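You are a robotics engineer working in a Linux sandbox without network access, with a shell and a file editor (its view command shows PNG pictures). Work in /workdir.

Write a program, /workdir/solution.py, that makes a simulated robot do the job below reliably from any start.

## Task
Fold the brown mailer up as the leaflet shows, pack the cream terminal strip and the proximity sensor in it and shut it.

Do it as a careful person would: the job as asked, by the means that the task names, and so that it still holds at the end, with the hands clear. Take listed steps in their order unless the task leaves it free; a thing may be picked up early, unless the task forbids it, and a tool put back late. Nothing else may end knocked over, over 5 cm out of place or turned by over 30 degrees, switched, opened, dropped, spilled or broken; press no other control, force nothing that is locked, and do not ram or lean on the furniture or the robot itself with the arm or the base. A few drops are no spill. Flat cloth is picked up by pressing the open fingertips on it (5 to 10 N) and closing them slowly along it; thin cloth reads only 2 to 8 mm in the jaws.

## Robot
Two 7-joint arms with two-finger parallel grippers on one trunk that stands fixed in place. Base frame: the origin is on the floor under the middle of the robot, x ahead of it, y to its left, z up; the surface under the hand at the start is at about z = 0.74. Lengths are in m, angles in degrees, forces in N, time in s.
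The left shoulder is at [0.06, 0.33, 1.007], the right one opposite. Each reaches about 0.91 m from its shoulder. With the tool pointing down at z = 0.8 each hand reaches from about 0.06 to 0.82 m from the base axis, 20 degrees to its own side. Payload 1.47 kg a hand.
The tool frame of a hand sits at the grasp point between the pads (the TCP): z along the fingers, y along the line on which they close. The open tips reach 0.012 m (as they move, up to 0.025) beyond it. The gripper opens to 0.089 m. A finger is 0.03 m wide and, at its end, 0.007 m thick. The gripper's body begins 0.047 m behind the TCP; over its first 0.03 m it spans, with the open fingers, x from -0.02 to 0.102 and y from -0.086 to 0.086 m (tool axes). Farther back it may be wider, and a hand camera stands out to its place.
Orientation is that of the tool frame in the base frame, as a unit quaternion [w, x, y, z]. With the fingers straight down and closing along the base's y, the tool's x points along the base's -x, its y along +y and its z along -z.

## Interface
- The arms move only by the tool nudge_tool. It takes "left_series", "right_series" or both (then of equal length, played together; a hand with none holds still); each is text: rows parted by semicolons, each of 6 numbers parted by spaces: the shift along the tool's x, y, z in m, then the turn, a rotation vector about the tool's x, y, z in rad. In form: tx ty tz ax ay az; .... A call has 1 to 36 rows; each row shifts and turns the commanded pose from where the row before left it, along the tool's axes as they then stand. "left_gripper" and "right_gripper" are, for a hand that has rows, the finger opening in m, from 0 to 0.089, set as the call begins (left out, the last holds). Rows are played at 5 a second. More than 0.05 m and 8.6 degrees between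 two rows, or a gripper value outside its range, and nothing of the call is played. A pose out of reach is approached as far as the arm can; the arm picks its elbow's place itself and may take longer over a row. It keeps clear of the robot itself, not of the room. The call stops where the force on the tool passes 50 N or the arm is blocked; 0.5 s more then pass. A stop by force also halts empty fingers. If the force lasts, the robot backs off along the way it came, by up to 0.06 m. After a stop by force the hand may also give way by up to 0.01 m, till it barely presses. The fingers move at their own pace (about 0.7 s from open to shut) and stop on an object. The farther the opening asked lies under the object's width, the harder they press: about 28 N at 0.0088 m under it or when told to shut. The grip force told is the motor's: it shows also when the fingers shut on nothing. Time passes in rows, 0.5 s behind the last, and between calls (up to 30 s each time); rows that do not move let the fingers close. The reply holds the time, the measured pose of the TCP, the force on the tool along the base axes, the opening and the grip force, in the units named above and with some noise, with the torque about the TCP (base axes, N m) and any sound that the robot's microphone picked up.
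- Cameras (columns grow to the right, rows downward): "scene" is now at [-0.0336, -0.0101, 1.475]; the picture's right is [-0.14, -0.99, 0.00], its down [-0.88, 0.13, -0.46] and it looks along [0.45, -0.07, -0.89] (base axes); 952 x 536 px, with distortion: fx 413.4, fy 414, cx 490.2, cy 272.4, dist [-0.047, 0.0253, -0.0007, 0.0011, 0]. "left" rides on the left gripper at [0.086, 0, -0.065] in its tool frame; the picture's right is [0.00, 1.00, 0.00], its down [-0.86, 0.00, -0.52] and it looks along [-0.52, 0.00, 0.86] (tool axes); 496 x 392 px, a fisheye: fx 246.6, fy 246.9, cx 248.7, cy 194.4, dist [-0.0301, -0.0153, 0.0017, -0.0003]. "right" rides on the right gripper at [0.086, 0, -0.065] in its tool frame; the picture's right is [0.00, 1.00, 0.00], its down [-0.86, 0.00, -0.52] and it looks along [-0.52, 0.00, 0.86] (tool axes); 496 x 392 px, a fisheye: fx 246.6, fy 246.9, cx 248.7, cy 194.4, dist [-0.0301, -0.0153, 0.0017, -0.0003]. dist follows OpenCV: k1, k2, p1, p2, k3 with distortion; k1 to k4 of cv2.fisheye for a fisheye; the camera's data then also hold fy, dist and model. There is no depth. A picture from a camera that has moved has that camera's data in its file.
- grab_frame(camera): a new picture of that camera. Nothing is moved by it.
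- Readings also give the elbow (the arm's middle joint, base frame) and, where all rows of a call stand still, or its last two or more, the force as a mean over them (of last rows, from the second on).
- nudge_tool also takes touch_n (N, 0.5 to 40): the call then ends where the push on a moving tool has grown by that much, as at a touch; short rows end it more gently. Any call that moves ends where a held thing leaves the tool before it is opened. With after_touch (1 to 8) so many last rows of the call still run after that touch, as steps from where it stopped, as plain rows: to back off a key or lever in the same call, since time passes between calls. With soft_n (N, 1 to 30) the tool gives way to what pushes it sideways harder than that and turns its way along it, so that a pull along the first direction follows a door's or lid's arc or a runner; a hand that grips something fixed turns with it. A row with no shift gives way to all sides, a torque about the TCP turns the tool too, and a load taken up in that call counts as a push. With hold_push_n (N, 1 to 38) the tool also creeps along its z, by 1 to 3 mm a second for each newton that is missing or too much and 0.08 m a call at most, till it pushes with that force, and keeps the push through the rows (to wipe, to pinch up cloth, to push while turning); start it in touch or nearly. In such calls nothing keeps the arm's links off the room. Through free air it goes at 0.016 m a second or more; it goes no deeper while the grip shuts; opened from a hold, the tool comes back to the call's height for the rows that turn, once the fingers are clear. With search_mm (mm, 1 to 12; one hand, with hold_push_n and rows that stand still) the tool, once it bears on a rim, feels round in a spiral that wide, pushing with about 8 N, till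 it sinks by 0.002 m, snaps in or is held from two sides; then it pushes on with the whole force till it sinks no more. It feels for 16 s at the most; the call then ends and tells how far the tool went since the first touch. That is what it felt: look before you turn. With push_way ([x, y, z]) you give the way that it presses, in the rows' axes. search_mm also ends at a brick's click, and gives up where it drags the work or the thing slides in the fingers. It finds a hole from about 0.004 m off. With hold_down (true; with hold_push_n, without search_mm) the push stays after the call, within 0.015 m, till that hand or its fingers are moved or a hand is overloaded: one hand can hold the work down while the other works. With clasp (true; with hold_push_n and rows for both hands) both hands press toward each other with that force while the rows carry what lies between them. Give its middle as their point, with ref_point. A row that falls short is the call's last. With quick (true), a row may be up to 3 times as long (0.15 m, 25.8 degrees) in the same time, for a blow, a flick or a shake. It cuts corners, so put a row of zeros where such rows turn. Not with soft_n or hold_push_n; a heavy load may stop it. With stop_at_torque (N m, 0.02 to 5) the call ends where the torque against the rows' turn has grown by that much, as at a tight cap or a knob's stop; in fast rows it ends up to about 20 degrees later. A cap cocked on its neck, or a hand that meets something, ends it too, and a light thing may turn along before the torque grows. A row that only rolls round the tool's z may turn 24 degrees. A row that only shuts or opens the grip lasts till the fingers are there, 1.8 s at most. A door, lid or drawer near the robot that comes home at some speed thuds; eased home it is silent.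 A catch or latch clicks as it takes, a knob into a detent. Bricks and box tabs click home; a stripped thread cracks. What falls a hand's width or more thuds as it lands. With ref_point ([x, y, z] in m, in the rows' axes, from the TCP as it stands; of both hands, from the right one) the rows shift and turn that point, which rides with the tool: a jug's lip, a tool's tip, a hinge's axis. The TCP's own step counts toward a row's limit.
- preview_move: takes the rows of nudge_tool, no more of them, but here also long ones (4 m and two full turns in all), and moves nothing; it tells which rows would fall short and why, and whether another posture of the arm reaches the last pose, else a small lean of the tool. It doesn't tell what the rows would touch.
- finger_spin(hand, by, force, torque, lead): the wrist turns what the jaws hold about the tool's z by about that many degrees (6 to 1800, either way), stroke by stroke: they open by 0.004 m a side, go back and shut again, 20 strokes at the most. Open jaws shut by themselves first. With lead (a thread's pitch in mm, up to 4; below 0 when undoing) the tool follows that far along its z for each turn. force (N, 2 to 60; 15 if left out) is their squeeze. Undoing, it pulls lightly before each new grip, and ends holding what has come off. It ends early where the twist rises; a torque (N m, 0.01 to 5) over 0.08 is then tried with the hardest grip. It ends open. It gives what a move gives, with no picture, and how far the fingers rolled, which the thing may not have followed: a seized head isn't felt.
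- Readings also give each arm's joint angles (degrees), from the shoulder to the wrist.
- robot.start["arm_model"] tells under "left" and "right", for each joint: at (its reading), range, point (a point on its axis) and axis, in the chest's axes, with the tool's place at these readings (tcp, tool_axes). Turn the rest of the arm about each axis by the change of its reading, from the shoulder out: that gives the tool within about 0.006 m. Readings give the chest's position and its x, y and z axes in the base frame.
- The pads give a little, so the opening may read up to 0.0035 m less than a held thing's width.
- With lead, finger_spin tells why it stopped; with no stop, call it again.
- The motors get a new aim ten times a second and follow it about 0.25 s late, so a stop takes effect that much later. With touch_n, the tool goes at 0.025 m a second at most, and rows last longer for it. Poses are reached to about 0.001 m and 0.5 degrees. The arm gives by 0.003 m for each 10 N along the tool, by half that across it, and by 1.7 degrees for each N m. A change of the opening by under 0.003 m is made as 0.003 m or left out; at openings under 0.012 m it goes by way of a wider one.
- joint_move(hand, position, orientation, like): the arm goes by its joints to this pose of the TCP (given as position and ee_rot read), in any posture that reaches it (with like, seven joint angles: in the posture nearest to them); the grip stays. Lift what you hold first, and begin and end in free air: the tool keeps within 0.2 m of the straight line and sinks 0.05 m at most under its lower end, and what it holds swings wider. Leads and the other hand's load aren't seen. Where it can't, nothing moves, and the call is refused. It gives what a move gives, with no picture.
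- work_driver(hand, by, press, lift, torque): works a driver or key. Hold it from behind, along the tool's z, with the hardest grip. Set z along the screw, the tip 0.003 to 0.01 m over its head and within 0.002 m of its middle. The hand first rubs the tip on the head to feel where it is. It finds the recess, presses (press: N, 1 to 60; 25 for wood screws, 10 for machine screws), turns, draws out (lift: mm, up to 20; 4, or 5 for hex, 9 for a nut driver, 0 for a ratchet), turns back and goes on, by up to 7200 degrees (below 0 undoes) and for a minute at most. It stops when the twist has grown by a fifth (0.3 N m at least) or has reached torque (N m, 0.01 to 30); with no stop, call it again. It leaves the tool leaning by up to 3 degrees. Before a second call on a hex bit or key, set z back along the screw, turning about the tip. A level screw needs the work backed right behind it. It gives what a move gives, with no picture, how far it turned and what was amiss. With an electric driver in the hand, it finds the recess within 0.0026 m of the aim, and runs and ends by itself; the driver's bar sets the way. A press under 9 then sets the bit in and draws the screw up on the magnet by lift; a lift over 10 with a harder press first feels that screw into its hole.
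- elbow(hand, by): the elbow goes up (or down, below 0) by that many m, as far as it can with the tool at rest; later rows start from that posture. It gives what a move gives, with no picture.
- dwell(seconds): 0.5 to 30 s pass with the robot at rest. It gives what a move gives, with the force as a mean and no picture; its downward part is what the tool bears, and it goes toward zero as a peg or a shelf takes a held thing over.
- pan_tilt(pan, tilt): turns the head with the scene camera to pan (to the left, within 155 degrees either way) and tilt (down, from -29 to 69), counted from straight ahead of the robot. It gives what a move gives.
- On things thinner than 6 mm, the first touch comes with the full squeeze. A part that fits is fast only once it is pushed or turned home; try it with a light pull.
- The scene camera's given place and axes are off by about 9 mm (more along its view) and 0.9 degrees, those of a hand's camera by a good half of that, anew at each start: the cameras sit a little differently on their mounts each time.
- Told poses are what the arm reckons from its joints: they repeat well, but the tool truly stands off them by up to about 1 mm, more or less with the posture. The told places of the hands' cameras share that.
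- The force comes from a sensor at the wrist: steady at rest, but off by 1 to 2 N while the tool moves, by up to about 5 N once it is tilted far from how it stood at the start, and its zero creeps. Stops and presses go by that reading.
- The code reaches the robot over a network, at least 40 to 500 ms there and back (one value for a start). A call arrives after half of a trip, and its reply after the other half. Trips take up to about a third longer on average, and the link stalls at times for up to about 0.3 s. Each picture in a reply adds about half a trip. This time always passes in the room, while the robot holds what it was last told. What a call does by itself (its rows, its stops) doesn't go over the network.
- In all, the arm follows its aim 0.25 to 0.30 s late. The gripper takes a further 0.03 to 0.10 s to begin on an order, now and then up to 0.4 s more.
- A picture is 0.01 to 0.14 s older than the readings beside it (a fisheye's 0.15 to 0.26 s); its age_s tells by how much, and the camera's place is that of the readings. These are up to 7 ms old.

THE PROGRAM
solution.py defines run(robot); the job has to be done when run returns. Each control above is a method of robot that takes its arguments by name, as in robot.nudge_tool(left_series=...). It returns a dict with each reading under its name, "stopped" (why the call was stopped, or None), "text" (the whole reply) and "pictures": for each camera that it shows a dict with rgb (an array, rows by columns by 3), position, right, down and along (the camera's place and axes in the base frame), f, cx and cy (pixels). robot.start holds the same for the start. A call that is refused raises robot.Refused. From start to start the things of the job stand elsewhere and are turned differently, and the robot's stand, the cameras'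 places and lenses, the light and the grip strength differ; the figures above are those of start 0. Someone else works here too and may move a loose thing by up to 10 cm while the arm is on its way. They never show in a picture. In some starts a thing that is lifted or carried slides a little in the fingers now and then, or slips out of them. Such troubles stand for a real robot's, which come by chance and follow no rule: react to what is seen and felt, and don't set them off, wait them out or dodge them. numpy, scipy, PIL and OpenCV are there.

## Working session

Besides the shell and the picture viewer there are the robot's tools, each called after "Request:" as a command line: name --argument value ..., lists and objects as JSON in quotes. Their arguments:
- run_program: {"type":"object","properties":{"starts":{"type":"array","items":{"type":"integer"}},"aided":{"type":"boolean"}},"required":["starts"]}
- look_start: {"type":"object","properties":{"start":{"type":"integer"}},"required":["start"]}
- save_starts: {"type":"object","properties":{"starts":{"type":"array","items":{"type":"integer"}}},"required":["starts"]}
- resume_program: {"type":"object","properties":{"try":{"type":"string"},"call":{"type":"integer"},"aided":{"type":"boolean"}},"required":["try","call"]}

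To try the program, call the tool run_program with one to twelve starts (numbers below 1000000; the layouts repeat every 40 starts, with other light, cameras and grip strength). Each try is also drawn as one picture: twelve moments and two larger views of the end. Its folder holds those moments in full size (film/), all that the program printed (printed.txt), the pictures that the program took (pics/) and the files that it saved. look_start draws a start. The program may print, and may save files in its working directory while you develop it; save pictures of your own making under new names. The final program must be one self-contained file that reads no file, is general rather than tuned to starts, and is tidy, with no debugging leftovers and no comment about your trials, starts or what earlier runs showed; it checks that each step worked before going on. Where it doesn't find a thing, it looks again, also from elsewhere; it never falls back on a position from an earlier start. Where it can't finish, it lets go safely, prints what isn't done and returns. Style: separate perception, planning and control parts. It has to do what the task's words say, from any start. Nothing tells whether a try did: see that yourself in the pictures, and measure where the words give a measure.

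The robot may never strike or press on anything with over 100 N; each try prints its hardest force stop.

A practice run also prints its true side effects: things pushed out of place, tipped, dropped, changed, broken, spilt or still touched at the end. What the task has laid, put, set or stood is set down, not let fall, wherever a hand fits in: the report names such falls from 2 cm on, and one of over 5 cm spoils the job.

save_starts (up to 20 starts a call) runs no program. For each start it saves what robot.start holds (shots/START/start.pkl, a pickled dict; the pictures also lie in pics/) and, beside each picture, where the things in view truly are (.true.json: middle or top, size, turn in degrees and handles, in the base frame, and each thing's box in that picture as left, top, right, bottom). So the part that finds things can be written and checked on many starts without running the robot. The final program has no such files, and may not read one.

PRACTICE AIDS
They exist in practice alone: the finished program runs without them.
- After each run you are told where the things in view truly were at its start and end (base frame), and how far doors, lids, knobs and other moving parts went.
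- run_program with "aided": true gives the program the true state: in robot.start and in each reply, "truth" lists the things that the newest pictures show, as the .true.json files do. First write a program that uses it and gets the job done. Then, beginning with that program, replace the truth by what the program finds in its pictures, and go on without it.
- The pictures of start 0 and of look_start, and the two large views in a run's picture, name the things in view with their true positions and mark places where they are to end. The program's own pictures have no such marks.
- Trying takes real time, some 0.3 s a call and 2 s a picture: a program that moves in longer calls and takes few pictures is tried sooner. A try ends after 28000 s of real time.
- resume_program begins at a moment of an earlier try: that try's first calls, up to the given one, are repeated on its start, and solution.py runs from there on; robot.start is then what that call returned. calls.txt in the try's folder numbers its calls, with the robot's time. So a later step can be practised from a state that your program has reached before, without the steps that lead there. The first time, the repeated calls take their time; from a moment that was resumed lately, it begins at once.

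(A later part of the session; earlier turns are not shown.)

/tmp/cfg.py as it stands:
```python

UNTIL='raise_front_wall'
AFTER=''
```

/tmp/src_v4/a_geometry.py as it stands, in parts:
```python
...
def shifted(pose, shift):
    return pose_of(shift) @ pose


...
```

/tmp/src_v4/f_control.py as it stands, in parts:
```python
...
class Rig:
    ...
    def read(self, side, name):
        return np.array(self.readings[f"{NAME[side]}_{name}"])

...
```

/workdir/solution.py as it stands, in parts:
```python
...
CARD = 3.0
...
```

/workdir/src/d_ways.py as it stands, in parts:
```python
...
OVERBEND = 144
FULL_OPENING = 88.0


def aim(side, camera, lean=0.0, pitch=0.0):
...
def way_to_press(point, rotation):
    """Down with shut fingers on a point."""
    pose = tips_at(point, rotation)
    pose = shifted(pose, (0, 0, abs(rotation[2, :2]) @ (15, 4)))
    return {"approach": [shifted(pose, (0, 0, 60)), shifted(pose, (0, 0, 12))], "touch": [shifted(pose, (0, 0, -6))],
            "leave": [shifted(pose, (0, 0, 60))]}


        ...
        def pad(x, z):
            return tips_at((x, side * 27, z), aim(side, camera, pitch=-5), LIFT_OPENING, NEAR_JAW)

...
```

```bash
cd /workdir; cat src/g_job.py
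```

```text
# ======================================================================================
# The job
# ======================================================================================

TRIES = 3
SET_TIME = 12
WORST_COST = 40
SHUT = 87
LID_SHAPES = [{"lid": lid, "tuck": tuck, "left wing": wings, "right wing": wings}
              for lid, tuck, wings in ((86, 92, 95), (60, 72, 103), (55, 55, 103), (35, 72, 103), (10, 72, 103))]


def holds_card(opening):
    return CARD - 1.6 < opening < CARD + 2.5


def holds_doubled_card(opening):
    return 2 * CARD - 1 < opening < 2 * CARD + 6


def holds(part, opening):
    return part.height - 7 < opening < part.width + 4


class Job:
    """The steps of the leaflet, each checked before the next begins."""

    def __init__(self, robot):
        self.rig, self.sight, self.planner = Rig(robot), Sight(), Planner(robot.start)
        self.mailer = self.table = self.holder = self.carrier = None
        self.loose, self.packed = (), {}

    # ---- Looking

    def look(self, camera):
        if camera != "scene":
            self.rig.wait(0.5)
        return self.sight.view(camera, self.rig.picture(camera))

    def find_mailer(self, hands=(), shapes=({},)):
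        """Looks where the mailer is now and how far its loose creases are bent; gives how far it has moved.

        Of several shapes that it may have taken, the one that accounts best for the pictures counts.
        """
        sight, before = self.sight, self.mailer
        views = [self.look(camera) for camera in ("scene", *(NAME[side] for side in hands))]
        mailer = max((sight.locate(views, before.folded(folds), self.loose) for folds in shapes),
                     key=lambda fit: sum(sight.cover(view, fit) for view in views))
        if sight.agreement(views[0], mailer) < 0.6:
            raise Failed("the mailer is not seen in the shape that it should have")
        self.mailer = mailer
        distance, angle = gap(before.frame, mailer.frame)
        return distance + 2 * angle

    def expect(self, folds):
        self.mailer = self.mailer.folded(folds)

    # ---- Going out and coming home

    def options(self, side, ways, frame, others=None, beside=None):
        """A hand's options; beside are the ways of the other hand, if that is to work while this one holds."""
        joints, other = self.rig.joints(side), self.rig.joints(-side)
        options = self.planner.options(side, ways, frame, joints, {None: other, **(others or {})})
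        return self.planner.making_room(side, options, beside, frame, other) if beside else options

    def swing(self, side, joints):
        """Changes an arm's posture, in stages so short that the tool strays little."""
        start = self.rig.joints(side)
        poses, postures, _ = self.planner.stages(side, start, joints[None], 1 + int(abs(joints - start)[:6].max() / 70))
        for pose, posture in zip(poses[1:], postures[1:]):
            self.rig.swing(side, pose, posture)

    def set_out(self, side, ways, opening, frame=None, **planning):
        """Chooses a way and swings the arm, at home, into the posture for it."""
        frame = self.mailer.frame if frame is None else frame
        trouble = "no posture suits its way"
        for option in self.options(side, ways, frame, **planning)[:4]:
            if option.cost < WORST_COST:
                try:
                    self.swing(side, option.at_home)
                except Failed as failure:
                    trouble = failure
                    continue
                self.rig.grip(side, opening)
                return Trip(self.rig, side, option.way, frame)
        raise Failed(f"the {NAME[side]} hand cannot set out: {trouble}")

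    def go_home(self, side):
        self.rig.settle(side)
        self.rig.move(side, [self.planner.home(side, self.rig.pose(side)[:3, :3])], step=40, turn_step=8)

    def stand_by(self):
        """Sends both hands home, to either side of where the mailer is now."""
        self.planner.middle = self.mailer.y
        for side in NAME:
            self.go_home(side)

    def let_go(self, trip, opening=None):
        if opening:
            trip.grip(opening)
        self.rig.settle(trip.side)
        trip.go("leave")
        self.go_home(trip.side)

    def better_hand(self, working, holding):
        """The hand that had better work while the other holds; both kinds of ways are made for a given side."""
        frame = self.mailer.frame
        return min(NAME, key=lambda side: least_cost(self.options(-side, holding(-side), frame, beside=working(side))))

    def approach(self, side, make_ways, opening, beside):
        """Brings a hand up to the loose mailer, and starts afresh if that has been moved meanwhile."""
        for _ in range(TRIES):
            trip = self.set_out(side, make_ways(), opening, beside=beside())
            self.rig.move(side, trip.poses("approach")[:1], step=35)
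            if self.find_mailer() < 12:
                trip.frame = self.mailer.frame
                trip.go("approach")
                return trip
            self.go_home(side)
            self.find_mailer()
        raise Failed("the mailer does not lie still")

    def hold_down(self, side, make_ways, force, leeway, beside):
        for _ in range(TRIES):
            trip = self.approach(side, make_ways, 0, beside)
            height = trip.touch("touch", 3)
            if height is not None and height < 11:
                self.rig.press_down(side, force)
                if self.find_mailer() < leeway:
                    return trip
            self.let_go(trip)
            self.find_mailer()
        raise Failed(f"the {NAME[side]} hand does not get the mailer under its fingers")

    def pinch(self, side, make_ways, opening, beside):
        for _ in range(TRIES):
            trip = self.approach(side, make_ways, opening, beside)
            if holds_card(trip.grip(0)):
                trip.go("set", step=10, turn_step=3)
                return trip
            self.let_go(trip, opening)
            self.find_mailer()
        raise Failed(f"the {NAME[side]} hand does not get the card between its fingers")

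    def pinch_front(self, side, beside):
        trip = self.pinch(side, lambda: ways_to_pinch_front(side, self.mailer.folds["front"]), 36, beside)
        self.expect({"front": 89.5})
        self.find_mailer()
        return trip

    # ---- The steps

    def survey(self):
        """Finds the blank and, from several sides, how the cameras sit."""
        rig, sight = self.rig, self.sight
        for side in NAME:
            pose = rig.pose(side)
            rig.move(side, [shifted(pose, (0, 0, max(0, TABLE_Z + 300 - pose[2, 3])))], FULL_OPENING)
            self.go_home(side)
        for pan, tilt in ((0, 58), (-25, 55), (25, 55), (0, 40)):
            rig.call("pan_tilt", pan=pan, tilt=tilt)
            view = self.look("scene")
            self.mailer = sight.fit([view], sight.search(view, Mailer(450, 0, 0), range(-75, 76, 3)), 30)
            if sight.agreement(view, self.mailer) > 0.6:
                break
        else:
            raise Failed("the blank is not found")
        self.planner.room = sight.survey_table(view, self.mailer).ends
        self.stand_by()

        for _ in range(TRIES):
            views, middle = [self.look("scene")], pose_of((min(self.mailer.x + 20, 520), self.mailer.y, TABLE_Z))
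            for side in NAME:
                trip = self.set_out(side, ways_to_survey(side), FULL_OPENING, middle)
                for leg in trip.way:
                    trip.go(leg, step=45, turn_step=8)
                    views.append(self.look(NAME[side]))
                self.go_home(side)
            views.append(self.look("scene"))
            mailer = sight.fit(views, self.mailer, 30, calibrate=True, reaches=(24, 12, 6, 3, 2))
            if min(sight.agreement(view, mailer) for view in views) > 0.85:
                self.mailer, self.table = mailer, sight.survey_table(views[-1], mailer)
                self.planner.room = (self.table.ends[0], self.planner.room[1])
                return
            sight.mounts = Sight().mounts
            self.find_mailer()
        raise Failed("the pictures of the blank do not agree")

    def lift_front_edge(self, trip):
        """Rubs the front edge up with one fingertip, which presses toward the held back crease."""
        rig, side = self.rig, trip.side
        trip.go("approach", grip=LIFT_OPENING)
        rig.wait(0.5)
        zero = rig.force(side)
        height = trip.touch("touch", 2)
        if height is None or height > 12:
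            return False
        frame, trip.frame = trip.frame, shifted(trip.frame, (0, 0, height - 2 * CARD))

        def rub(poses, tilt, force):
            way = frame[:3, :3] @ ry(tilt) @ (1, 0, 0)
            rig.push(side, poses, max(1, force - zero @ way), way)

        for _ in range(TRIES):
            trip.go("seat", step=4)
            seated = rig.pose(side)[2, 3]
            rub([rig.aims[side]] * 5, 0, 5.5)
            rides_up = rig.pose(side)[2, 3] > seated + 0.5
            if not rides_up:
                break
            rig.settle(side)
            trip.frame = shifted(trip.frame, (0, 0, -0.6))
        for low, high in zip(LIFT_ANGLES, LIFT_ANGLES[1:]):
            rub(trip.poses(f"lift {high}"), (low + high) / 2 + 4, 5)
        rub(trip.poses("lower"), (LIFT_ANGLES[-1] + LIFT_RETURN) / 2 + 2, 3)
        rig.settle(side)
        trip.go("free")
        trip.frame = frame
        return True

    def raise_front_wall(self):
        rig, goal = self.rig, choose_work_place(self.table, self.mailer)

        def lifts(side):
            return ways_to_lift(side, np.linalg.solve(self.mailer.frame, goal.frame))

        side = self.better_hand(lifts, ways_to_hold_back_wall)
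        parked = rig.joints(-side)
        for _ in range(TRIES):
            holder = self.hold_down(-side, lambda: ways_to_hold_back_wall(-side), 25, 6, lambda: lifts(side))
            trip = self.set_out(side, lifts(side), LIFT_OPENING, others={UNHELD: parked})
            if self.lift_front_edge(trip):
                trip.go("scoop", grip=SCOOP_OPENING, step=15)
                trip.go("pinch", step=6, turn_step=3)
                if holds_card(trip.grip(0)):
                    break
                trip.grip(SCOOP_OPENING)
            rig.move(side, [shifted(rig.aims[side], (0, 0, 60))])
            self.go_home(side)
            self.let_go(holder)
            self.find_mailer()
        else:
            raise Failed("the front edge does not come up")
        rig.wait(SET_TIME)
        trip.go("rock")
        self.let_go(holder)
        trip.go(UNHELD)
        trip.go("drag", step=10, turn_step=3)
        trip.go("bend")
        rig.wait(SET_TIME)
        trip.go("ease")
        self.planner.middle = goal.y
        self.let_go(trip, 30)
        self.go_home(-side)
        self.mailer, self.loose = goal.folded({"front": 85, "back": 40}), ("back",)
        self.find_mailer([side])

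    def raise_back_wall(self):
        def bends(side):
            return ways_to_bend_back_wall(side, self.mailer.folds["back"])

        side = self.better_hand(bends, ways_to_hold_outer_wall)
        holder = self.hold_down(-side, lambda: ways_to_hold_outer_wall(-side), 20, 14, lambda: bends(side))
        for _ in range(TRIES):
            trip = self.set_out(side, bends(side), 0)
            trip.go("approach")
            trip.go("raise", step=10)
            trip.go("bend")
            self.rig.wait(SET_TIME)
            trip.go("ease", step=12)
            self.let_go(trip)
            self.expect({"back": 80})
            self.find_mailer([side])
            if self.mailer.folds["back"] > 62:
                self.let_go(holder)
                return
        raise Failed("the back wall does not stay up")

    def fold_ear(self, trip, wall):
        """Overbends an ear and tells whether it was felt to push back."""
        rig, side = self.rig, trip.side
        rig.move(side, trip.poses(f"bend {wall}")[:1], step=30)
        trip.go(f"bend {wall}", step=12)
        rig.wait(SET_TIME)
        bent = rig.force(side)
        trip.go(f"ease {wall}")
        rig.wait(1)
        return 0.4 < np.linalg.norm(bent - rig.force(side)) < 8

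    def fold_ears(self, side):
        """Folds in the two ears on one side while the other hand holds the front wall; gives that hold."""
        holder = self.pinch_front(-side, lambda: ways_to_fold_ears(side, self.mailer.folds))
        walls = ["back", "front"]
        for _ in range(TRIES):
            trip = self.set_out(side, ways_to_fold_ears(side, self.mailer.folds), 0)
            walls = [wall for wall in walls if not self.fold_ear(trip, wall)]
            self.go_home(side)
            self.expect({f"{NAME[side]} {wall} ear": 83 for wall in ("back", "front") if wall not in walls})
            self.find_mailer()
            if not walls:
                return holder
        raise Failed(f"the {NAME[side]} {walls[0]} ear does not fold")

    def raise_side_wall(self, trip, holder):
        """The holding hand tips the mailer, so that the other gets under the flat wall."""
        level = np.linalg.solve(trip.frame, self.rig.aims[holder.side])

        def tip_mailer(angles):
            self.rig.move(holder.side, [trip.frame @ rolled(holder.side, level, angle) for angle in angles])

        tip_mailer(span(0, TIPPED, 1.5))
        trip.go("approach", step=30)
        trip.go("under", step=10)
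        tip_mailer(span(TIPPED, 0, 1.5))
        trip.go("raise", step=8)

    def flatten_side_wall(self, trip, clicks):
        """Squeezes the doubled wall flat. If its tabs jam on the floor, the hand rocks and the inner pad draws them up."""
        rig, side = self.rig, trip.side
        trip.grip(18)
        for _ in range(3 * TRIES):
            opening = trip.grip(0)
            if opening < 3 * CARD + 0.8 or rig.clicks > clicks:
                return
            if opening > 5 * CARD:
                trip.go("rock", turn_step=2)
            trip.grip(max(18, rig.opening(side) + 3))
            rig.move(side, trip.poses("roll")[-1:])

    def roll_in(self, side, holder):
        """Raises a side wall, rolls its inner wall in and presses it; tells whether its tabs clicked home."""
        rig, clicks = self.rig, self.rig.clicks
        trip = self.set_out(side, ways_to_roll_in(side), 0)
        self.raise_side_wall(trip, holder)
        rig.move(side, trip.poses("over")[:1], ROLL_IN[0][0])
        trip.go("over", step=6)
        rig.wait(SET_TIME)
        for (opening, *_), pose in zip(ROLL_IN, trip.poses("roll")):
            rig.move(side, [pose], opening, step=4)
        self.flatten_side_wall(trip, clicks)
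        trip.grip(22)
        rig.move(side, trip.poses("clear")[:1])
        trip.go("clear", grip=0)
        trip.touch("press", 20)
        self.let_go(trip)
        return rig.clicks > clicks

    def lock_side_wall(self, side, holder):
        name = NAME[side]
        if not any(self.roll_in(side, holder) for _ in range(TRIES)):
            raise Failed(f"the {name} side wall does not click home")
        self.expect({f"{name} outer": 90, f"{name} top": 85, f"{name} inner": 94, "front": 89, "back": 90,
                     f"{name} front ear": 90, f"{name} back ear": 90})

    def fold_sides(self):
        near = LEFT if self.mailer.y >= 0 else RIGHT
        self.let_go(self.fold_ears(-near), 36)
        self.expect({"front": 85})
        former = self.fold_ears(near)
        holder = self.pinch(near, lambda: ways_to_pinch_tuck(near, self.mailer.folds["back"]), 70,
                            lambda: ways_to_roll_in(-near))
        self.let_go(former, 36)
        self.expect({"front": 85, "back": 91})
        self.find_mailer()
        self.lock_side_wall(-near, holder)
        self.let_go(holder, 50)
        self.loose = ("lid",)
        holder = self.pinch_front(-near, lambda: ways_to_roll_in(near))
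        self.lock_side_wall(near, holder)
        self.let_go(holder, 36)
        self.find_mailer()

    def overview(self):
        """The head's view, and the tints of the table where neither the mailer nor the arms hide it."""
        view, arms = self.look("scene"), np.vstack([self.planner.balls(side, self.rig.joints(side)) for side in NAME])
        return view, self.sight.tints_past(view, self.mailer, arms)

    def find_part(self, part, earlier):
        """Looks for a part on the table: with the head, with the hands, at last where the earlier tints have changed."""
        sight, (view, tints) = self.sight, self.overview()
        foot = sight.part_on_table(view, part, self.mailer, WITHIN_REACH)
        for side in (part.side, -part.side):
            if foot is None:
                trip = self.set_out(side, ways_to_scan(side), FULL_OPENING)
                for leg in trip.way:
                    if foot is None:
                        trip.go(leg, step=40)
                        around = Plan.around(self.rig.pose(side)[:, 3], 340, 2.0)
                        foot = sight.part_on_table(self.look(NAME[side]), part, self.mailer, around)
                self.go_home(side)
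        if foot is None:
            likely = newly_grey(tints, earlier) * (WITHIN_REACH.points(0)[..., 0] > self.table.edge)
            foot = sight.part_on_table(view, part, self.mailer, WITHIN_REACH, likely)
        if foot is None:
            raise Failed(f"the {part.name} is not found")
        return foot

    def make_room(self, foot):
        """Slides the mailer away from a part on the table that lies too near it."""
        shift = shift_away_from(np.linalg.solve(self.mailer.frame, foot))
        if shift:
            trip = self.pinch_front(LEFT if shift > 0 else RIGHT, lambda: None)
            trip.frame = trip.frame @ pose_of((0, shift, 0))
            trip.go("set", step=10)
            self.mailer = replace(self.mailer, x=trip.frame[0, 3], y=trip.frame[1, 3])
            self.let_go(trip, 36)
            self.stand_by()
            self.find_mailer()

    def reach_for(self, part, foot, confirmed):
        """Brings a hand over a part and, if that lies on the table, looks at it again from there.

        On the table it is the hand on the part's side, so that nothing is carried past the lid.
        Gives the trip that the hand is on, or None if the part is no longer near where it was.
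        A place that two searches have confirmed holds good even if the hand's camera cannot make the part out.
        """
        frame, inside = self.mailer.frame, part in self.packed
        sides = NAME if inside else [LEFT if np.linalg.solve(frame, foot)[1, 3] > 0 else RIGHT]
        opening = part.width + (11 if inside else 28)

        def ways(side, place, foot):
            return ways_to_pack(side, part, np.linalg.solve(frame, foot), opening, place, self.mailer.folds)

        def cost(side, place):
            return least_cost(self.options(side, ways(side, place, foot), frame)) + 8 * (place is None)

        side, place = min(product(sides, (place_for(part, self.packed), None)), key=lambda choice: cost(*choice))
        trip = self.set_out(side, ways(side, place, foot), opening)
        trip.go("hover", step=30)
        if inside:
            return trip
        plan, aim_now = Plan.around(foot[:, 3], 120, 1.0), self.rig.aims[side]
        likely = within(plan.points(0), foot, part.length / 2 + 20, part.width / 2 + 15)
        foot = self.sight.part_on_table(self.look(NAME[side]), part, self.mailer, plan, likely)
        if foot is None and confirmed:
            return trip
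        for way in [] if foot is None else ways(side, place, foot):
            if sum(gap(frame @ way["hover"][-1], aim_now)) < 45:
                return Trip(self.rig, side, way, frame)
        self.withdraw(side)
        return None

    def withdraw(self, side):
        """Takes a hand straight up to above the lid, and home."""
        pose = self.rig.pose(side)
        self.rig.settle(side)
        self.rig.move(side, [shifted(pose, (0, 0, max(0, TABLE_Z + 270 - pose[2, 3])))])
        self.go_home(side)

    def carry(self, part, side, poses):
        """Carries a part through poses and tells whether it is still held."""
        self.rig.play(side, densify(self.rig.aims[side], poses, 14, 6))
        return holds(part, self.rig.opening(side))

    def release(self, side):
        self.rig.grip(side, min(self.rig.opening(side) + 9, FULL_OPENING))
        self.carrier = None

    def lay_in(self, part, trip):
        """Takes a part and sets it down in the mailer; tells whether it got there without being lost.

        A part that sits askew in the jaws, or does not go in, is put aside.
        """
        rig, side = self.rig, trip.side
        over, grasp = trip.poses("take")
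        rig.move(side, trip.poses("hover")[-1:])
        rig.touch(side, [over, grasp], 6, step=5)
        if gap(rig.pose(side), grasp)[0] > 8 or not holds(part, trip.grip(0)):
            return False
        self.carrier = side
        if not self.carry(part, side, trip.poses("lift", "bring")):
            return False
        self.find_mailer()
        overhang = self.sight.overhang(self.look(NAME[side]), rig.pose(side) @ np.linalg.inv(grasp_of(part)))
        offset = 0 if overhang is None else overhang - part.length / 2
        trip.frame = self.mailer.frame
        if "carry" in trip.way and abs(offset) < 18:
            trip.frame = self.mailer.frame @ pose_of((offset, 0, 0))
            if not self.carry(part, side, trip.poses("carry")):
                return False
            height = trip.touch("lower", 3)
            if not holds(part, rig.opening(side)):
                return False
            if height is None or height < 35:
                self.release(side)
                trip.go("leave", step=12)
                return True
            self.carry(part, side, trip.poses("carry"))
        if self.carry(part, side, trip.poses("put aside")[:1]):
            trip.touch("put aside", 3)
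        return False

    def look_inside(self, side, parts):
        self.find_mailer()
        self.stand_by()
        self.set_out(side, ways_to_look_inside(side), FULL_OPENING).go("view", step=40)
        self.packed = self.sight.parts_in_mailer(self.look(NAME[side]), parts, self.mailer)
        self.go_home(side)

    def pack_part(self, part, earlier):
        """Packs a part. If it falls into the mailer, or lies in the way there, it is taken up and laid anew."""
        foot = None
        for _ in range(2 * TRIES):
            self.find_mailer()
            inside, former = part in self.packed, foot
            if inside:
                foot = self.mailer.frame @ self.packed[part]
            else:
                foot = self.find_part(part, earlier)
                self.make_room(foot)
            trip = self.reach_for(part, foot, former is not None and gap(former, foot)[0] < 10)
            if trip:
                laid = self.lay_in(part, trip)
                if not laid:
                    self.release(trip.side)
                self.withdraw(trip.side)
                self.look_inside(trip.side, PARTS[:PARTS.index(part) + 1])
                if (laid or inside) and part in self.packed and lies_clear(part, self.packed[part]):
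                    return
        raise Failed(f"the {part.name} does not get into the mailer")

    def pack(self):
        _, earlier = self.overview()
        for part in PARTS:
            self.pack_part(part, earlier)

    def fold_wing(self, side):
        """Folds a wing against the lid and keeps it squeezed there."""
        rig = self.rig
        for _ in range(TRIES):
            trip = self.set_out(side, ways_to_fold_wing(side), WING_OPENING)
            rig.move(side, trip.poses("bend")[:1], step=30)
            trip.go("bend", step=12)
            for (opening, _), pose in zip(WING_SQUEEZE, trip.poses("squeeze")):
                rig.move(side, [pose], opening, step=5)
            if holds_doubled_card(trip.grip(0)):
                self.expect({f"{NAME[side]} wing": 170})
                return trip
            self.let_go(trip, WING_OPENING)
            self.find_mailer()
        raise Failed(f"the {NAME[side]} wing does not fold")

    def hold_wall_top(self, side):
        return self.hold_down(side, lambda: ways_to_hold_wall_top(side), 12, 6, lambda: ways_to_lower_lid(-side))

    def leave_wing(self, trip):
        self.let_go(trip, 24)
        self.expect({f"{NAME[trip.side]} wing": 103})

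    def fold_flaps(self):
        """Folds the wings and the tuck; one hand always keeps the mailer in its place."""
        self.find_mailer()
        near = self.better_hand(ways_to_lower_lid, ways_to_hold_wall_top)
        tuck = self.pinch(near, lambda: ways_to_fold_tuck(near, self.mailer.folds), 44, lambda: ways_to_fold_wing(-near))
        self.expect({**UPRIGHT, "lid": 0})
        self.find_mailer()
        first = self.fold_wing(-near)
        tuck.go("bend")
        self.rig.wait(SET_TIME)
        if not holds_card(self.rig.opening(near)):
            raise Failed("the tuck has slipped from the fingers")
        tuck.go("ease")
        self.let_go(tuck, 30)
        self.expect({"tuck": 70})
        self.find_mailer()
        second = self.fold_wing(near)
        self.leave_wing(first)
        self.holder = self.hold_wall_top(-near)
        self.leave_wing(second)

    def lower_lid(self, side):
        """Lowers the lid with the tuck bent in; an arm that gets stuck on the way begins again on another."""
        for leans in (STRADDLE_LEANS, STRADDLE_LEANS[1:2], STRADDLE_LEANS[::2]):
            self.find_mailer()
            start = np.clip(self.mailer.folds["lid"] - 4, 0, 52)
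            trip = self.set_out(side, ways_to_lower_lid(side, start, leans), STRADDLE_OPENING)
            trip.go("approach")
            trip.go("bend", step=8)
            with suppress(Failed):
                trip.go("lower", step=8)
                return trip
            trip.grip(STRADDLE_OPENING + 20)
            self.withdraw(side)
            self.expect({"lid": 30})
        raise Failed("the lid does not come down")

    def tuck_in(self, holder):
        """Gets the tuck inside, and the hand that held the mailer takes the lid over. Gives that hand's trip."""
        rig, side = self.rig, -holder.side
        trip = self.lower_lid(side)
        presser = Trip(rig, -side, ways_to_press_lid(-side)[0], trip.frame)
        rig.settle(-side)
        rig.move(-side, [shifted(rig.aims[-side], (0, 0, 15))])
        presser.go("approach")
        presser.go("take over", step=4)
        self.let_go(trip, STRADDLE_OPENING + 12)
        return presser

    def measure_lid(self):
        """Looks at the lid, which may have sprung open, from both sides and gives how far it is down."""
        self.find_mailer(shapes=LID_SHAPES)
        for side in NAME:
            self.set_out(side, ways_to_look_at_lid(side), FULL_OPENING).go("view", step=40)
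        self.find_mailer(NAME, LID_SHAPES)
        self.find_mailer(NAME)
        for side in NAME:
            self.go_home(side)
        return self.mailer.folds["lid"]

    def take_lid_again(self, side):
        """Gets a hand onto a lid that is not shut; if the tuck is out, it is tucked in anew."""
        if self.mailer.folds["lid"] < TUCKED_IN + 5:
            return self.tuck_in(self.hold_wall_top(side))
        presser = self.set_out(side, ways_to_press_lid(side), 0)
        presser.go("approach")
        presser.go("take over", step=4)
        return presser

    def shut(self):
        for again, force in enumerate((10, 13, 16, 22)):
            presser = self.take_lid_again(self.holder.side) if again else self.tuck_in(self.holder)
            presser.touch("press", force)
            self.rig.wait(SET_TIME)
            self.let_go(presser)
            if self.measure_lid() > SHUT:
                return
        raise Failed("the lid does not stay shut")

    def give_up(self):
        """Sets down what is carried, lets go and takes both hands clear."""
        rig = self.rig
        for side in NAME:
            with suppress(Failed):
                rig.settle(side)
                if side == self.carrier:
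                    rig.touch(side, [shifted(rig.aims[side], (0, 0, TABLE_Z + 25 - rig.aims[side][2, 3]))], 3)
                rig.grip(side, min(rig.opening(side) + 20, FULL_OPENING))
                if rig.aims[side][2, 3] < TABLE_Z + 270:
                    rig.move(side, [rig.aims[side] @ pose_of((0, 0, -50))])
                self.withdraw(side)


def run(robot):
    job = Job(robot)
    steps = [("find the blank", job.survey), ("fold the front wall up", job.raise_front_wall),
             ("fold the back wall up", job.raise_back_wall), ("fold the ears and the side walls in", job.fold_sides),
             ("pack the parts", job.pack), ("fold the wings and the tuck", job.fold_flaps), ("shut the lid", job.shut)]
    for number, (_, step) in enumerate(steps):
        try:
            step()
        except Failed as failure:
            job.give_up()
            print(f"Stopped: {failure}. Not done: {'; '.join(what for what, _ in steps[number:])}.")
            return
    print("The mailer is folded, packed and shut.")
```

```bash
cd /workdir; cat src/f_control.py; cat dev/b.sh
```

```text
# ======================================================================================
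# Control
# ======================================================================================

ROWS_A_CALL = 36


class Rig:
    """Turns poses into the robot's calls and keeps its latest readings."""

    def __init__(self, robot):
        self.robot, self.readings, self.clicks = robot, robot.start, 0
        self.aims = {side: self.pose(side) for side in NAME}

    def read(self, side, name):
        return np.array(self.readings[f"{NAME[side]}_{name}"])

    def pose(self, side):
        w, x, y, z = self.read(side, "ee_rot")
        return pose_of(1000 * self.read(side, "position"), Rotation.from_quat([x, y, z, w]).as_matrix())

    def opening(self, side):
        return 1000 * float(self.read(side, "opening"))

    def force(self, side):
        return self.read(side, "wrist_force")

    def joints(self, side):
        return self.read(side, "joint angles")

    def call(self, control, **arguments):
        """Runs one of the robot's controls and gives why it stopped, or None."""
        try:
            self.readings = getattr(self.robot, control)(**arguments)
        except self.robot.Refused as refusal:
            raise Failed(f"the robot refused {control}: {refusal}") from refusal
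        self.clicks += sum(line.count("click") for line in self.readings["text"].splitlines() if line.startswith("heard"))
        return self.readings["stopped"]

    def picture(self, camera):
        return self.robot.grab_frame(camera=camera)["pictures"][camera]

    def wait(self, seconds):
        self.call("dwell", seconds=seconds)

    def settle(self, side):
        """Reckons further rows from where the tool is measured to be."""
        self.aims[side] = self.pose(side)

    def play(self, side, poses, grip=None, **options):
        """Plays one row for each pose and gives why the hand stopped, or None."""
        if grip is not None:
            options[f"{NAME[side]}_gripper"] = grip / 1000
        for first in range(0, len(poses), ROWS_A_CALL):
            part = poses[first:first + ROWS_A_CALL]
            steps = [np.linalg.solve(before, after) for before, after in zip([self.aims[side]] + part, part)]
            rows = [" ".join(f"{value:.6f}" for value in (*step[:3, 3] / 1000, *rotvec(step[:3, :3]))) for step in steps]
            stopped = self.call("nudge_tool", **{f"{NAME[side]}_series": "; ".join(rows)}, **options)
            self.aims[side] = part[-1]
            if "out of reach" in self.readings["text"]:
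                stopped = stopped or (gap(self.pose(side), part[-1])[0] > 10 and "the pose is out of reach")
                self.settle(side)
            if stopped:
                self.settle(side)
                return stopped
        return None

    def move(self, side, poses, grip=None, step=20.0, turn_step=6.0):
        """Goes through poses. A flap that leaves the open jaws is no reason to stop."""
        way = densify(self.aims[side], poses, step, turn_step)
        for _ in range(3):
            stopped = self.play(side, way, grip)
            if not stopped:
                return
            if "left the tool" not in stopped:
                break
            nearest = int(np.argmin([sum(gap(self.aims[side], pose)) for pose in way]))
            way = densify(self.aims[side], way[nearest:], step + 1, turn_step + 1)
        raise Failed(f"the {NAME[side]} hand was held up: {stopped}")

    def grip(self, side, opening):
        self.play(side, [self.aims[side]] * 2, opening)

    def touch(self, side, poses, force, step=2.5):
        """Goes gently through poses till the push has grown by force; tells whether it did."""
        return bool(self.play(side, densify(self.aims[side], poses, step, 3), touch_n=force))

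    def push(self, side, poses, force, way, **options):
        """Plays rows while the tool keeps up a push along a way given in the base frame."""
        along = self.aims[side][:3, :3].T @ way / np.linalg.norm(way)
        return self.play(side, poses, hold_push_n=float(force), push_way=along.tolist(), **options)

    def press_down(self, side, force):
        """Keeps pressing down where the tool is, while the other hand works."""
        self.push(side, [self.aims[side]] * 5, force, (0, 0, -1), hold_down=True)
        self.settle(side)

    def swing(self, side, pose, joints):
        """Goes to a pose by the joints, into the posture nearest to the one given."""
        x, y, z, w = Rotation.from_matrix(pose[:3, :3]).as_quat().tolist()
        stopped = self.call("joint_move", hand=NAME[side], position=(pose[:3, 3] / 1000).tolist(),
                            orientation=[w, x, y, z], like=joints.tolist())
        self.settle(side)
        if stopped:
            raise Failed(f"the {NAME[side]} arm was held up: {stopped}")


class Trip:
    """A hand on a way, which is laid out in a frame."""

    def __init__(self, rig, side, way, frame):
        self.rig, self.side, self.way, self.frame = rig, side, way, frame

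    def poses(self, *legs):
        return [self.frame @ pose for leg in legs for pose in self.way[leg]]

    def go(self, *legs, **options):
        self.rig.move(self.side, self.poses(*legs), **options)

    def grip(self, opening):
        """Sets the jaws and gives the opening that they come to."""
        self.rig.grip(self.side, opening)
        return self.rig.opening(self.side)

    def touch(self, leg, force):
        """Feels along a leg; gives how far above its end the touch came, or None."""
        poses = self.poses(leg)
        if self.rig.touch(self.side, poses, force):
            return self.rig.pose(self.side)[2, 3] - poses[-1][2, 3]
        return None
#!/bin/bash
# b.sh final | b.sh [until] [run after]
cd /workdir
if [ "$1" = final ]; then cat src/[a-z]_*.py > solution.py; else
python3 - "$@" <<'PY' > /tmp/cfg.py
import sys,pickle,base64
a=sys.argv[1:]+['']*3
print('\nUNTIL=%r\nAFTER=%r'%(a[0],a[2]))
if a[2]:
    model,st=pickle.load(open('runs/%s/states.pkl'%a[1],'rb'))
    print('STATE=%r'%base64.b64encode(pickle.dumps((model,st[a[2]])))); print('resume at call',st[a[2]][0],file=sys.stderr)
PY
cat src/[a-z]_*.py /tmp/cfg.py dev/hook.py > solution.py; fi
python3 -m py_compile solution.py
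```

```bash
cd /workdir; grep -n "^CARD\|CARD =" src/*.py; python3 - <<'E'
import re
def sub(f,a,b):
    s=open(f).read(); assert s.count(a)==1,(f,a,s.count(a)); open(f,'w').write(s.replace(a,b))
d='src/d_ways.py'; g='src/g_job.py'
sub(d,'''FULL_OPENING = 88.0
''','''FULL_OPENING = 88.0
FEEL_PAST = 11
''')
sub(d,'''    return {"approach": [shifted(pose, (0, 0, 60)), shifted(pose, (0, 0, 12))], "touch": [shifted(pose, (0, 0, -6))],
            "leave": [shifted(pose, (0, 0, 60))]}''','''    return {"approach": [shifted(pose, (0, 0, 60)), shifted(pose, (0, 0, 12))],
            "touch": [shifted(pose, (0, 0, -FEEL_PAST))], "leave": [shifted(pose, (0, 0, 60))]}''')
sub(g,'if height is not None and height < 11:','if height is not None and height < FEEL_PAST + 5:')
E
grep -n "pad(-108, -3)" src/d_ways.py; sed -n 1,40p src/b_mailer.py; ls runs | tail -20
```

```text
src/b_mailer.py:7:CARD = 3.0
src/c_perception.py:7:CARD_TINT, GREY_TINT, TABLE_TINT = 0.18, 0.12, 0.065
120:        legs = {"approach": [pad(-108, 60), pad(-108, 12)], "touch": [pad(-108, -3)],


# ======================================================================================
# The mailer
# ======================================================================================

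CARD = 3.0
HALF_DEPTH, HALF_WIDTH = 56.5, 93.3
BACK_HEIGHT, SIDE_HEIGHT = 62.8, 67.0
EAR_Y, WING_Y = 90.0, 82.0
FRONT_EDGE, TUCK_CREASE, TUCK_EDGE = 117.4, 229.0, 284.7


def cutting_plan():
    """Each panel of the flat blank: its parent, a point and the axis of its crease, its outline."""
    def mirrored(half):
        return half + [(x, -y) for x, y in reversed(half)]

    lid_x = HALF_DEPTH + BACK_HEIGHT
    front = [(-HALF_DEPTH, EAR_Y), (-FRONT_EDGE, EAR_Y), (-FRONT_EDGE, 10), (-FRONT_EDGE + 7, 7), (-FRONT_EDGE + 10, 1)]
    tuck = [(TUCK_CREASE, 76.7), (262, 76.7), (273, 73.5), (281, 65), (TUCK_EDGE, 53)]
    ear = [(59.5, EAR_Y), (59.5, 141), (100.5, 141), (113.8, 117.3), (116.2, EAR_Y)]
    wing = [(122, WING_Y), (124, 90), (128, 99), (135.5, 109), (148, 120.5), (168, 134.7), (202.5, 134.7), (220.5, WING_Y)]
    inner = [(52.5, 163.2), (49.3, 222.7), (39, 222.7), (37, 226), (21, 226), (19, 222.7)]
    plan = {
        "floor": (None, None, None, mirrored([(-HALF_DEPTH, HALF_WIDTH), (HALF_DEPTH, HALF_WIDTH)])),
        "front": ("floor", (-HALF_DEPTH, 0), (0, 1), mirrored(front)),
        "back": ("floor", (HALF_DEPTH, 0), (0, -1), mirrored([(HALF_DEPTH, EAR_Y), (lid_x, EAR_Y)])),
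        "lid": ("back", (lid_x, 0), (0, -1), mirrored([(lid_x, WING_Y), (TUCK_CREASE, WING_Y)])),
        "tuck": ("lid", (TUCK_CREASE, 0), (0, -1), mirrored(tuck)),
    }
    for side, name in NAME.items():
        for part, parent, outline in (
                ("front ear", "front", [(-x, y) for x, y in ear]),
                ("back ear", "back", ear),
                ("wing", "lid", wing),
                ("outer", "floor", [(-56.3, HALF_WIDTH), (-56.3, 156.3), (56.3, 156.3), (56.3, HALF_WIDTH)]),
                ("top", name + " outer", [(-53, 156.3), (-53, 163.2), (53, 163.2), (53, 156.3)]),
                ("inner", name + " top", inner + [(-x, y) for x, y in reversed(inner)])):
            crease = (0, side * outline[0][1])
080_start296
080_start303
081_start303
082_start303
083_start303
084_start303
085_start303
086_start321
086_start324
086_start327
086_start330
086_start331
086_start335
086_start336
086_start338
086_start343
086_start345
086_start349
086_start352
087_start324
```

```bash
cd /workdir; python3 - <<'E'
def sub(f,a,b):
    s=open(f).read(); assert s.count(a)==1,(f,a,s.count(a)); open(f,'w').write(s.replace(a,b))
d='src/d_ways.py'; g='src/g_job.py'
sub(d,'"touch": [pad(-108, -3)],','"touch": [pad(-108, CARD - FEEL_PAST)],')
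sub(g,'if height is None or height > 12:','if height is None or height > FEEL_PAST + 6:')
sub(g,'(0, 0, height - 2 * CARD))','(0, 0, height - FEEL_PAST))')
E
dev/b.sh final; cp solution.py dev/final_v6.py; diff dev/final_v5.py solution.py; python3 -m pyflakes solution.py 2>&1 | head; ls runs | sed 's/.*start//' | sort -n | uniq | tr '\n' ' '
```

```text
572a573
> FEEL_PAST = 11
616,617c617,618
<     return {"approach": [shifted(pose, (0, 0, 60)), shifted(pose, (0, 0, 12))], "touch": [shifted(pose, (0, 0, -6))],
<             "leave": [shifted(pose, (0, 0, 60))]}
---
>     return {"approach": [shifted(pose, (0, 0, 60)), shifted(pose, (0, 0, 12))],
>             "touch": [shifted(pose, (0, 0, -FEEL_PAST))], "leave": [shifted(pose, (0, 0, 60))]}
676c677
<         legs = {"approach": [pad(-108, 60), pad(-108, 12)], "touch": [pad(-108, -3)],
---
>         legs = {"approach": [pad(-108, 60), pad(-108, 12)], "touch": [pad(-108, CARD - FEEL_PAST)],
1394c1395
<             if height is not None and height < 11:
---
>             if height is not None and height < FEEL_PAST + 5:
1463c1464
<         if height is None or height > 12:
---
>         if height is None or height > FEEL_PAST + 6:
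1465c1466
<         frame, trip.frame = trip.frame, shifted(trip.frame, (0, 0, height - 2 * CARD))
---
>         frame, trip.frame = trip.frame, shifted(trip.frame, (0, 0, height - FEEL_PAST))
python3.13: No module named pyflakes
0 5 6 8 13 16 20 25 30 41 42 43 44 45 47 49 50 51 52 54 55 57 58 59 61 62 63 64 66 67 68 69 71 72 73 74 75 76 77 78 79 120 123 126 129 132 135 137 141 144 147 151 158 161 162 164 165 167 168 170 171 173 176 189 191 200 203 205 206 211 214 216 218 219 220 222 223 225 226 228 230 231 232 233 234 235 236 237 239 241 242 244 247 248 249 250 252 253 255 257 261 264 267 269 275 276 278 285 286 291 296 300 303 321 324 327 330 331 335 336 338 343 345 349 352 
```

Request:
run_program --starts '[360,362,363,365,366,368,369,372,373,374,377,379]'

```text
start 360: the program ran to its end; ended at 939 s after 393 calls; force stops 0; side effects: none; picture: runs/088_start360/film.png
truly, at the start (base frame, m): brown mailer middle [0.33, 0.032, 0.741], turned -77.0 degrees; cream terminal strip middle [0.364, 0.309, 0.748], turned 150.0 degrees; brown mailer inside top [0.334, 0.032, 0.743], turned -77.0 degrees; proximity sensor middle [0.378, -0.31, 0.752], turned -98.0 degrees; brown mailer right inner wall middle [0.372, -0.158, 0.741], turned to 0.0 degrees (shut 90.0, open 0.0); brown mailer left lid wing middle [0.477, 0.172, 0.741], turned to 0.0 degrees (shut 90.0, open 0.0); brown mailer right wall top middle [0.364, -0.124, 0.741], turned to 0.0 degrees (shut 90.0, open 0.0); brown mailer right back ear middle [0.439, -0.062, 0.741], turned to 0.0 degrees (shut 90.0, open 0.0); brown mailer right outer wall middle [0.357, -0.09, 0.741], turned to -0.0 degrees (shut 90.0, open 0.0); brown mailer left back ear middle [0.389, 0.163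, 0.741], turned to 0.0 degrees (shut 90.0, open 0.0); brown mailer right lid wing middle [0.523, -0.033, 0.741], turned to 0.0 degrees (shut 90.0, open 0.0); brown mailer left inner wall middle [0.287, 0.221, 0.741], turned to 0.0 degrees (shut 90.0, open 0.0); brown mailer right front ear middle [0.27, -0.1, 0.741], turned to -0.0 degrees (shut 90.0, open 0.0); brown mailer left wall top middle [0.295, 0.188, 0.741], turned to 0.0 degrees (shut 90.0, open 0.0); brown mailer left outer wall middle [0.302, 0.154, 0.741], turned to -0.0 degrees (shut 90.0, open 0.0); brown mailer lid middle [0.5, 0.069, 0.741], turned to -0.0 degrees (shut 90.0, open 0.0)
truly, at the end (base frame, m): grey t-shirt middle [0.557, 0.517, 0.784], its own corners (two of the hem, then the upper outer ends) [[0.565, 0.423, 0.744], [0.538, 0.528, 0.742], [0.686, 0.437, 0.752], [0.497, 0.448, 0.741]], the middle of its top edge [0.589, 0.628, 0.744], 12% lying open; yellow cloth middle [0.516, -0.429, 0.757], its own corners [[0.617, -0.404, 0.748], [0.596, -0.484, 0.741], [0.464, -0.465, 0.741], [0.467, -0.329, 0.741]], 29% lying open; brown mailer left wall top middle [0.418, 0.116, 0.805], turned to 87.8 degrees (shut 90.0, open 0.0); brown mailer right wall top middle [0.449, -0.062, 0.805], turned to 85.1 degrees (shut 90.0, open 0.0); brown mailer left outer wall middle [0.417, 0.119, 0.773], turned to 89.6 degrees (shut 90.0, open 0.0); brown mailer right outer wall middle [0.45, -0.065, 0.773], turned to 89.6 degrees (shut 90.0, open 0.0); brown mailer left inner wall middle [0.418, 0.112, 0.774], turned to 91.5 degrees (shut 90.0, open 0.0); brown mailer right inner wall middle [0.449, -0.058, 0.774], turned to 94.2 degrees (shut 90.0, open 0.0); brown mailer left lid wing middle [0.421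, 0.103, 0.78], turned to 103.2 degrees (shut 90.0, open 0.0); brown mailer lid middle [0.434, 0.027, 0.802], turned to 91.4 degrees (shut 90.0, open 0.0); brown mailer front wall middle [0.377, 0.017, 0.773], turned to 89.4 degrees (shut 90.0, open 0.0)
truly, parts that move: brown mailer right inner wall turns from 90 (shut) to 0 (open) degrees: 0 at the start, 0 to 109.4 on the way, 94.2 at the end; brown mailer left lid wing turns from 90 (shut) to 0 (open) degrees: 0 at the start, 0 to 172 on the way, 103.2 at the end; brown mailer right wall top turns from 90 (shut) to 0 (open) degrees: 0 at the start, 0 to 98.7 on the way, 85.1 at the end; brown mailer right back ear turns from 90 (shut) to 0 (open) degrees: 0 at the start, -4.4 to 136.4 on the way, 89.5 at the end; brown mailer right outer wall turns from 90 (shut) to 0 (open) degrees: -0 at the start, -0 to 90.4 on the way, 89.6 at the end; brown mailer left back ear turns from 90 (shut) to 0 (open) degrees: 0 at the start, -4.4 to 138.1 on the way, 89.5 at the end; brown mailer right lid wing turns from 90 (shut) to 0 (open) degrees: 0 at the start, -7 to 172 on the way, 103.2 at the end; brown mailer left inner wall turns from 90 (shut) to 0 (open) degrees: 0 at the start, 0 to 109.6 on the way, 91.5 at the end
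The mailer is folded, packed and shut.

start 362: the program ran to its end; ended at 916 s after 369 calls; force stops 0; side effects: none; picture: runs/088_start362/film.png
truly, at the start (base frame, m): brown mailer middle [0.376, -0.091, 0.741], turned -64.0 degrees; cream terminal strip middle [0.376, 0.298, 0.748], turned 144.0 degrees; brown mailer inside top [0.379, -0.089, 0.743], turned -64.0 degrees; proximity sensor middle [0.341, -0.375, 0.752], turned -83.0 degrees; brown mailer right inner wall middle [0.462, -0.265, 0.741], turned to 0.0 degrees (shut 90.0, open 0.0); brown mailer right wall top middle [0.446, -0.234, 0.741], turned to 0.0 degrees (shut 90.0, open 0.0); brown mailer right back ear middle [0.504, -0.155, 0.741], turned to 0.0 degrees (shut 90.0, open 0.0); brown mailer right outer wall middle [0.431, -0.203, 0.741], turned to -0.0 degrees (shut 90.0, open 0.0); brown mailer left back ear middle [0.402, 0.051, 0.741], turned to 0.0 degrees (shut 90.0, open 0.0); yellow cloth middle [0.516, -0.53, 0.757], its own corners [[0.617, -0.504, 0.748], [0.596, -0.585, 0.741], [0.464, -0.565, 0.741], [0.467, -0.429, 0.741]], 29% lying open; brown mailer left inner wall middle [0.289, 0.083, 0.741], turned to 0.0 degrees (shut 90.0, open 0.0); brown mailer left wall top middle [0.305, 0.052, 0.741], turned to 0.0 degrees (shut 90.0, open 0.0); brown mailer left outer wall middle [0.32, 0.021, 0.741], turned to -0.0 degrees (shut 90.0, open 0.0); brown mailer left lid wing middle [0.486, 0.081, 0.741], turned to 0.0 degrees (shut 90.0, open 0.0); brown mailer right lid wing middle [0.579, -0.108, 0.741], turned to 0.0 degrees (shut 90.0, open 0.0); brown mailer right front ear middle [0.349, -0.232, 0.741], turned to -0.0 degrees (shut 90.0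, open 0.0)
truly, at the end (base frame, m): grey t-shirt middle [0.557, 0.417, 0.784], its own corners (two of the hem, then the upper outer ends) [[0.566, 0.323, 0.744], [0.538, 0.427, 0.742], [0.686, 0.336, 0.752], [0.498, 0.348, 0.741]], the middle of its top edge [0.59, 0.527, 0.744], 12% lying open; brown mailer left wall top middle [0.43, 0.102, 0.805], turned to 86.4 degrees (shut 90.0, open 0.0); brown mailer right wall top middle [0.452, -0.077, 0.804], turned to 91.7 degrees (shut 90.0, open 0.0); yellow cloth middle [0.516, -0.53, 0.757], its own corners [[0.617, -0.504, 0.748], [0.596, -0.585, 0.741], [0.464, -0.565, 0.741], [0.467, -0.429, 0.741]], 29% lying open; brown mailer left outer wall middle [0.43, 0.106, 0.773], turned to 89.6 degrees (shut 90.0, open 0.0); brown mailer right outer wall middle [0.453, -0.08, 0.773], turned to 89.6 degrees (shut 90.0, open 0.0); brown mailer left inner wall middle [0.43, 0.099, 0.774], turned to 92.9 degrees (shut 90.0, open 0.0); brown mailer right inner wall middle [0.452, -0.073, 0.773], turned to 87.6 degrees (shut 90.0, open 0.0); folded grey t-shirt middle [0.404, 0.681, 0.769], turned -89.0 degrees; brown mailer lid middle [0.442, 0.013, 0.802], turned to 91.5 degrees (shut 90.0, open 0.0); brown mailer front wall middle [0.385, 0.006, 0.773], turned to 89.4 degrees (shut 90.0, open 0.0); folded grey t-shirt middle [0.409, 0.687, 0.75], turned -91.0 degrees
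truly, parts that move: brown mailer right inner wall turns from 90 (shut) to 0 (open) degrees: 0 at the start, 0 to 109.2 on the way, 87.6 at the end; brown mailer right wall top turns from 90 (shut) to 0 (open) degrees: 0 at the start, 0 to 99 on the way, 91.7 at the end; brown mailer right back ear turns from 90 (shut) to 0 (open) degrees: 0 at the start, -3.9 to 136.2 on the way, 89.5 at the end; brown mailer right outer wall turns from 90 (shut) to 0 (open) degrees: -0 at the start, -0 to 90.4 on the way, 89.6 at the end; brown mailer left back ear turns from 90 (shut) to 0 (open) degrees: 0 at the start, -3.9 to 139.4 on the way, 89.5 at the end; brown mailer left inner wall turns from 90 (shut) to 0 (open) degrees: 0 at the start, 0 to 109.3 on the way, 92.9 at the end; brown mailer left wall top turns from 90 (shut) to 0 (open) degrees: 0 at the start, 0 to 99.2 on the way, 86.4 at the end; brown mailer left outer wall turns from 90 (shut) to 0 (open) degrees: -0 at the start, -0 to 90.4 on the way, 89.6 at the end
The mailer is folded, packed and shut.

start 363: the program ran to its end; ended at 913 s after 369 calls; force stops 0; side effects: none; picture: runs/088_start363/film.png
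truly, at the start (base frame, m): brown mailer middle [0.388, -0.078, 0.741], turned -79.0 degrees; cream terminal strip middle [0.368, 0.289, 0.748], turned 46.0 degrees; brown mailer inside top [0.392, -0.077, 0.743], turned -79.0 degrees; proximity sensor middle [0.386, -0.414, 0.752], turned -66.0 degrees; brown mailer left back ear middle [0.45, 0.052, 0.741], turned to 0.0 degrees (shut 90.0, open 0.0); brown mailer left lid wing middle [0.538, 0.06, 0.741], turned to 0.0 degrees (shut 90.0, open 0.0); brown mailer left wall top middle [0.356, 0.079, 0.741], turned to 0.0 degrees (shut 90.0, open 0.0); brown mailer left inner wall middle [0.35, 0.113, 0.741], turned to 0.0 degrees (shut 90.0, open 0.0); brown mailer left outer wall middle [0.363, 0.045, 0.741], turned to -0.0 degrees (shut 90.0, open 0.0); brown mailer right wall top middle [0.42, -0.234, 0.741], turned to 0.0 degrees (shut 90.0, open 0.0); brown mailer right inner wall middle [0.427, -0.268, 0.741], turned to 0.0 degrees (shut 90.0, open 0.0); brown mailer right outer wall middle [0.413, -0.2, 0.741], turned to -0.0 degrees (shut 90.0, open 0.0); brown mailer right front ear middle [0.326, -0.207, 0.741], turned to -0.0 degrees (shut 90.0, open 0.0); brown mailer back wall middle [0.474, -0.06, 0.741], turned to -0.0 degrees (shut 90.0, open 0.0); brown mailer lid middle [0.559, -0.043, 0.741], turned to -0.0 degrees (shut 90.0, open 0.0); brown mailer right back ear middle [0.496, -0.173, 0.741], turned to 0.0 degrees (shut 90.0, open 0.0)
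truly, at the end (base frame, m): grey t-shirt middle [0.557, 0.417, 0.784], its own corners (two of the hem, then the upper outer ends) [[0.566, 0.323, 0.744], [0.538, 0.428, 0.742], [0.686, 0.337, 0.752], [0.497, 0.348, 0.741]], the middle of its top edge [0.589, 0.528, 0.744], 12% lying open; brown mailer right wall top middle [0.441, -0.074, 0.805], turned to 89.9 degrees (shut 90.0, open 0.0); brown mailer left wall top middle [0.412, 0.104, 0.805], turned to 86.0 degrees (shut 90.0, open 0.0); yellow cloth middle [0.516, -0.529, 0.757], its own corners [[0.617, -0.504, 0.748], [0.597, -0.584, 0.741], [0.464, -0.565, 0.741], [0.467, -0.429, 0.741]], 29% lying open; brown mailer right outer wall middle [0.441, -0.078, 0.773], turned to 89.6 degrees (shut 90.0, open 0.0); brown mailer left outer wall middle [0.411, 0.107, 0.773], turned to 89.6 degrees (shut 90.0, open 0.0); brown mailer right inner wall middle [0.44, -0.07, 0.774], turned to 89.5 degrees (shut 90.0, open 0.0); brown mailer left inner wall middle [0.413, 0.1, 0.774], turned to 93.3 degrees (shut 90.0, open 0.0); folded grey t-shirt middle [0.403, 0.681, 0.769], turned -89.0 degrees; brown mailer lid middle [0.427, 0.015, 0.802], turned to 91.5 degrees (shut 90.0, open 0.0); brown mailer front wall middle [0.37, 0.006, 0.773], turned to 89.4 degrees (shut 90.0, open 0.0); folded grey t-shirt middle [0.409, 0.688, 0.75], turned -91.0 degrees
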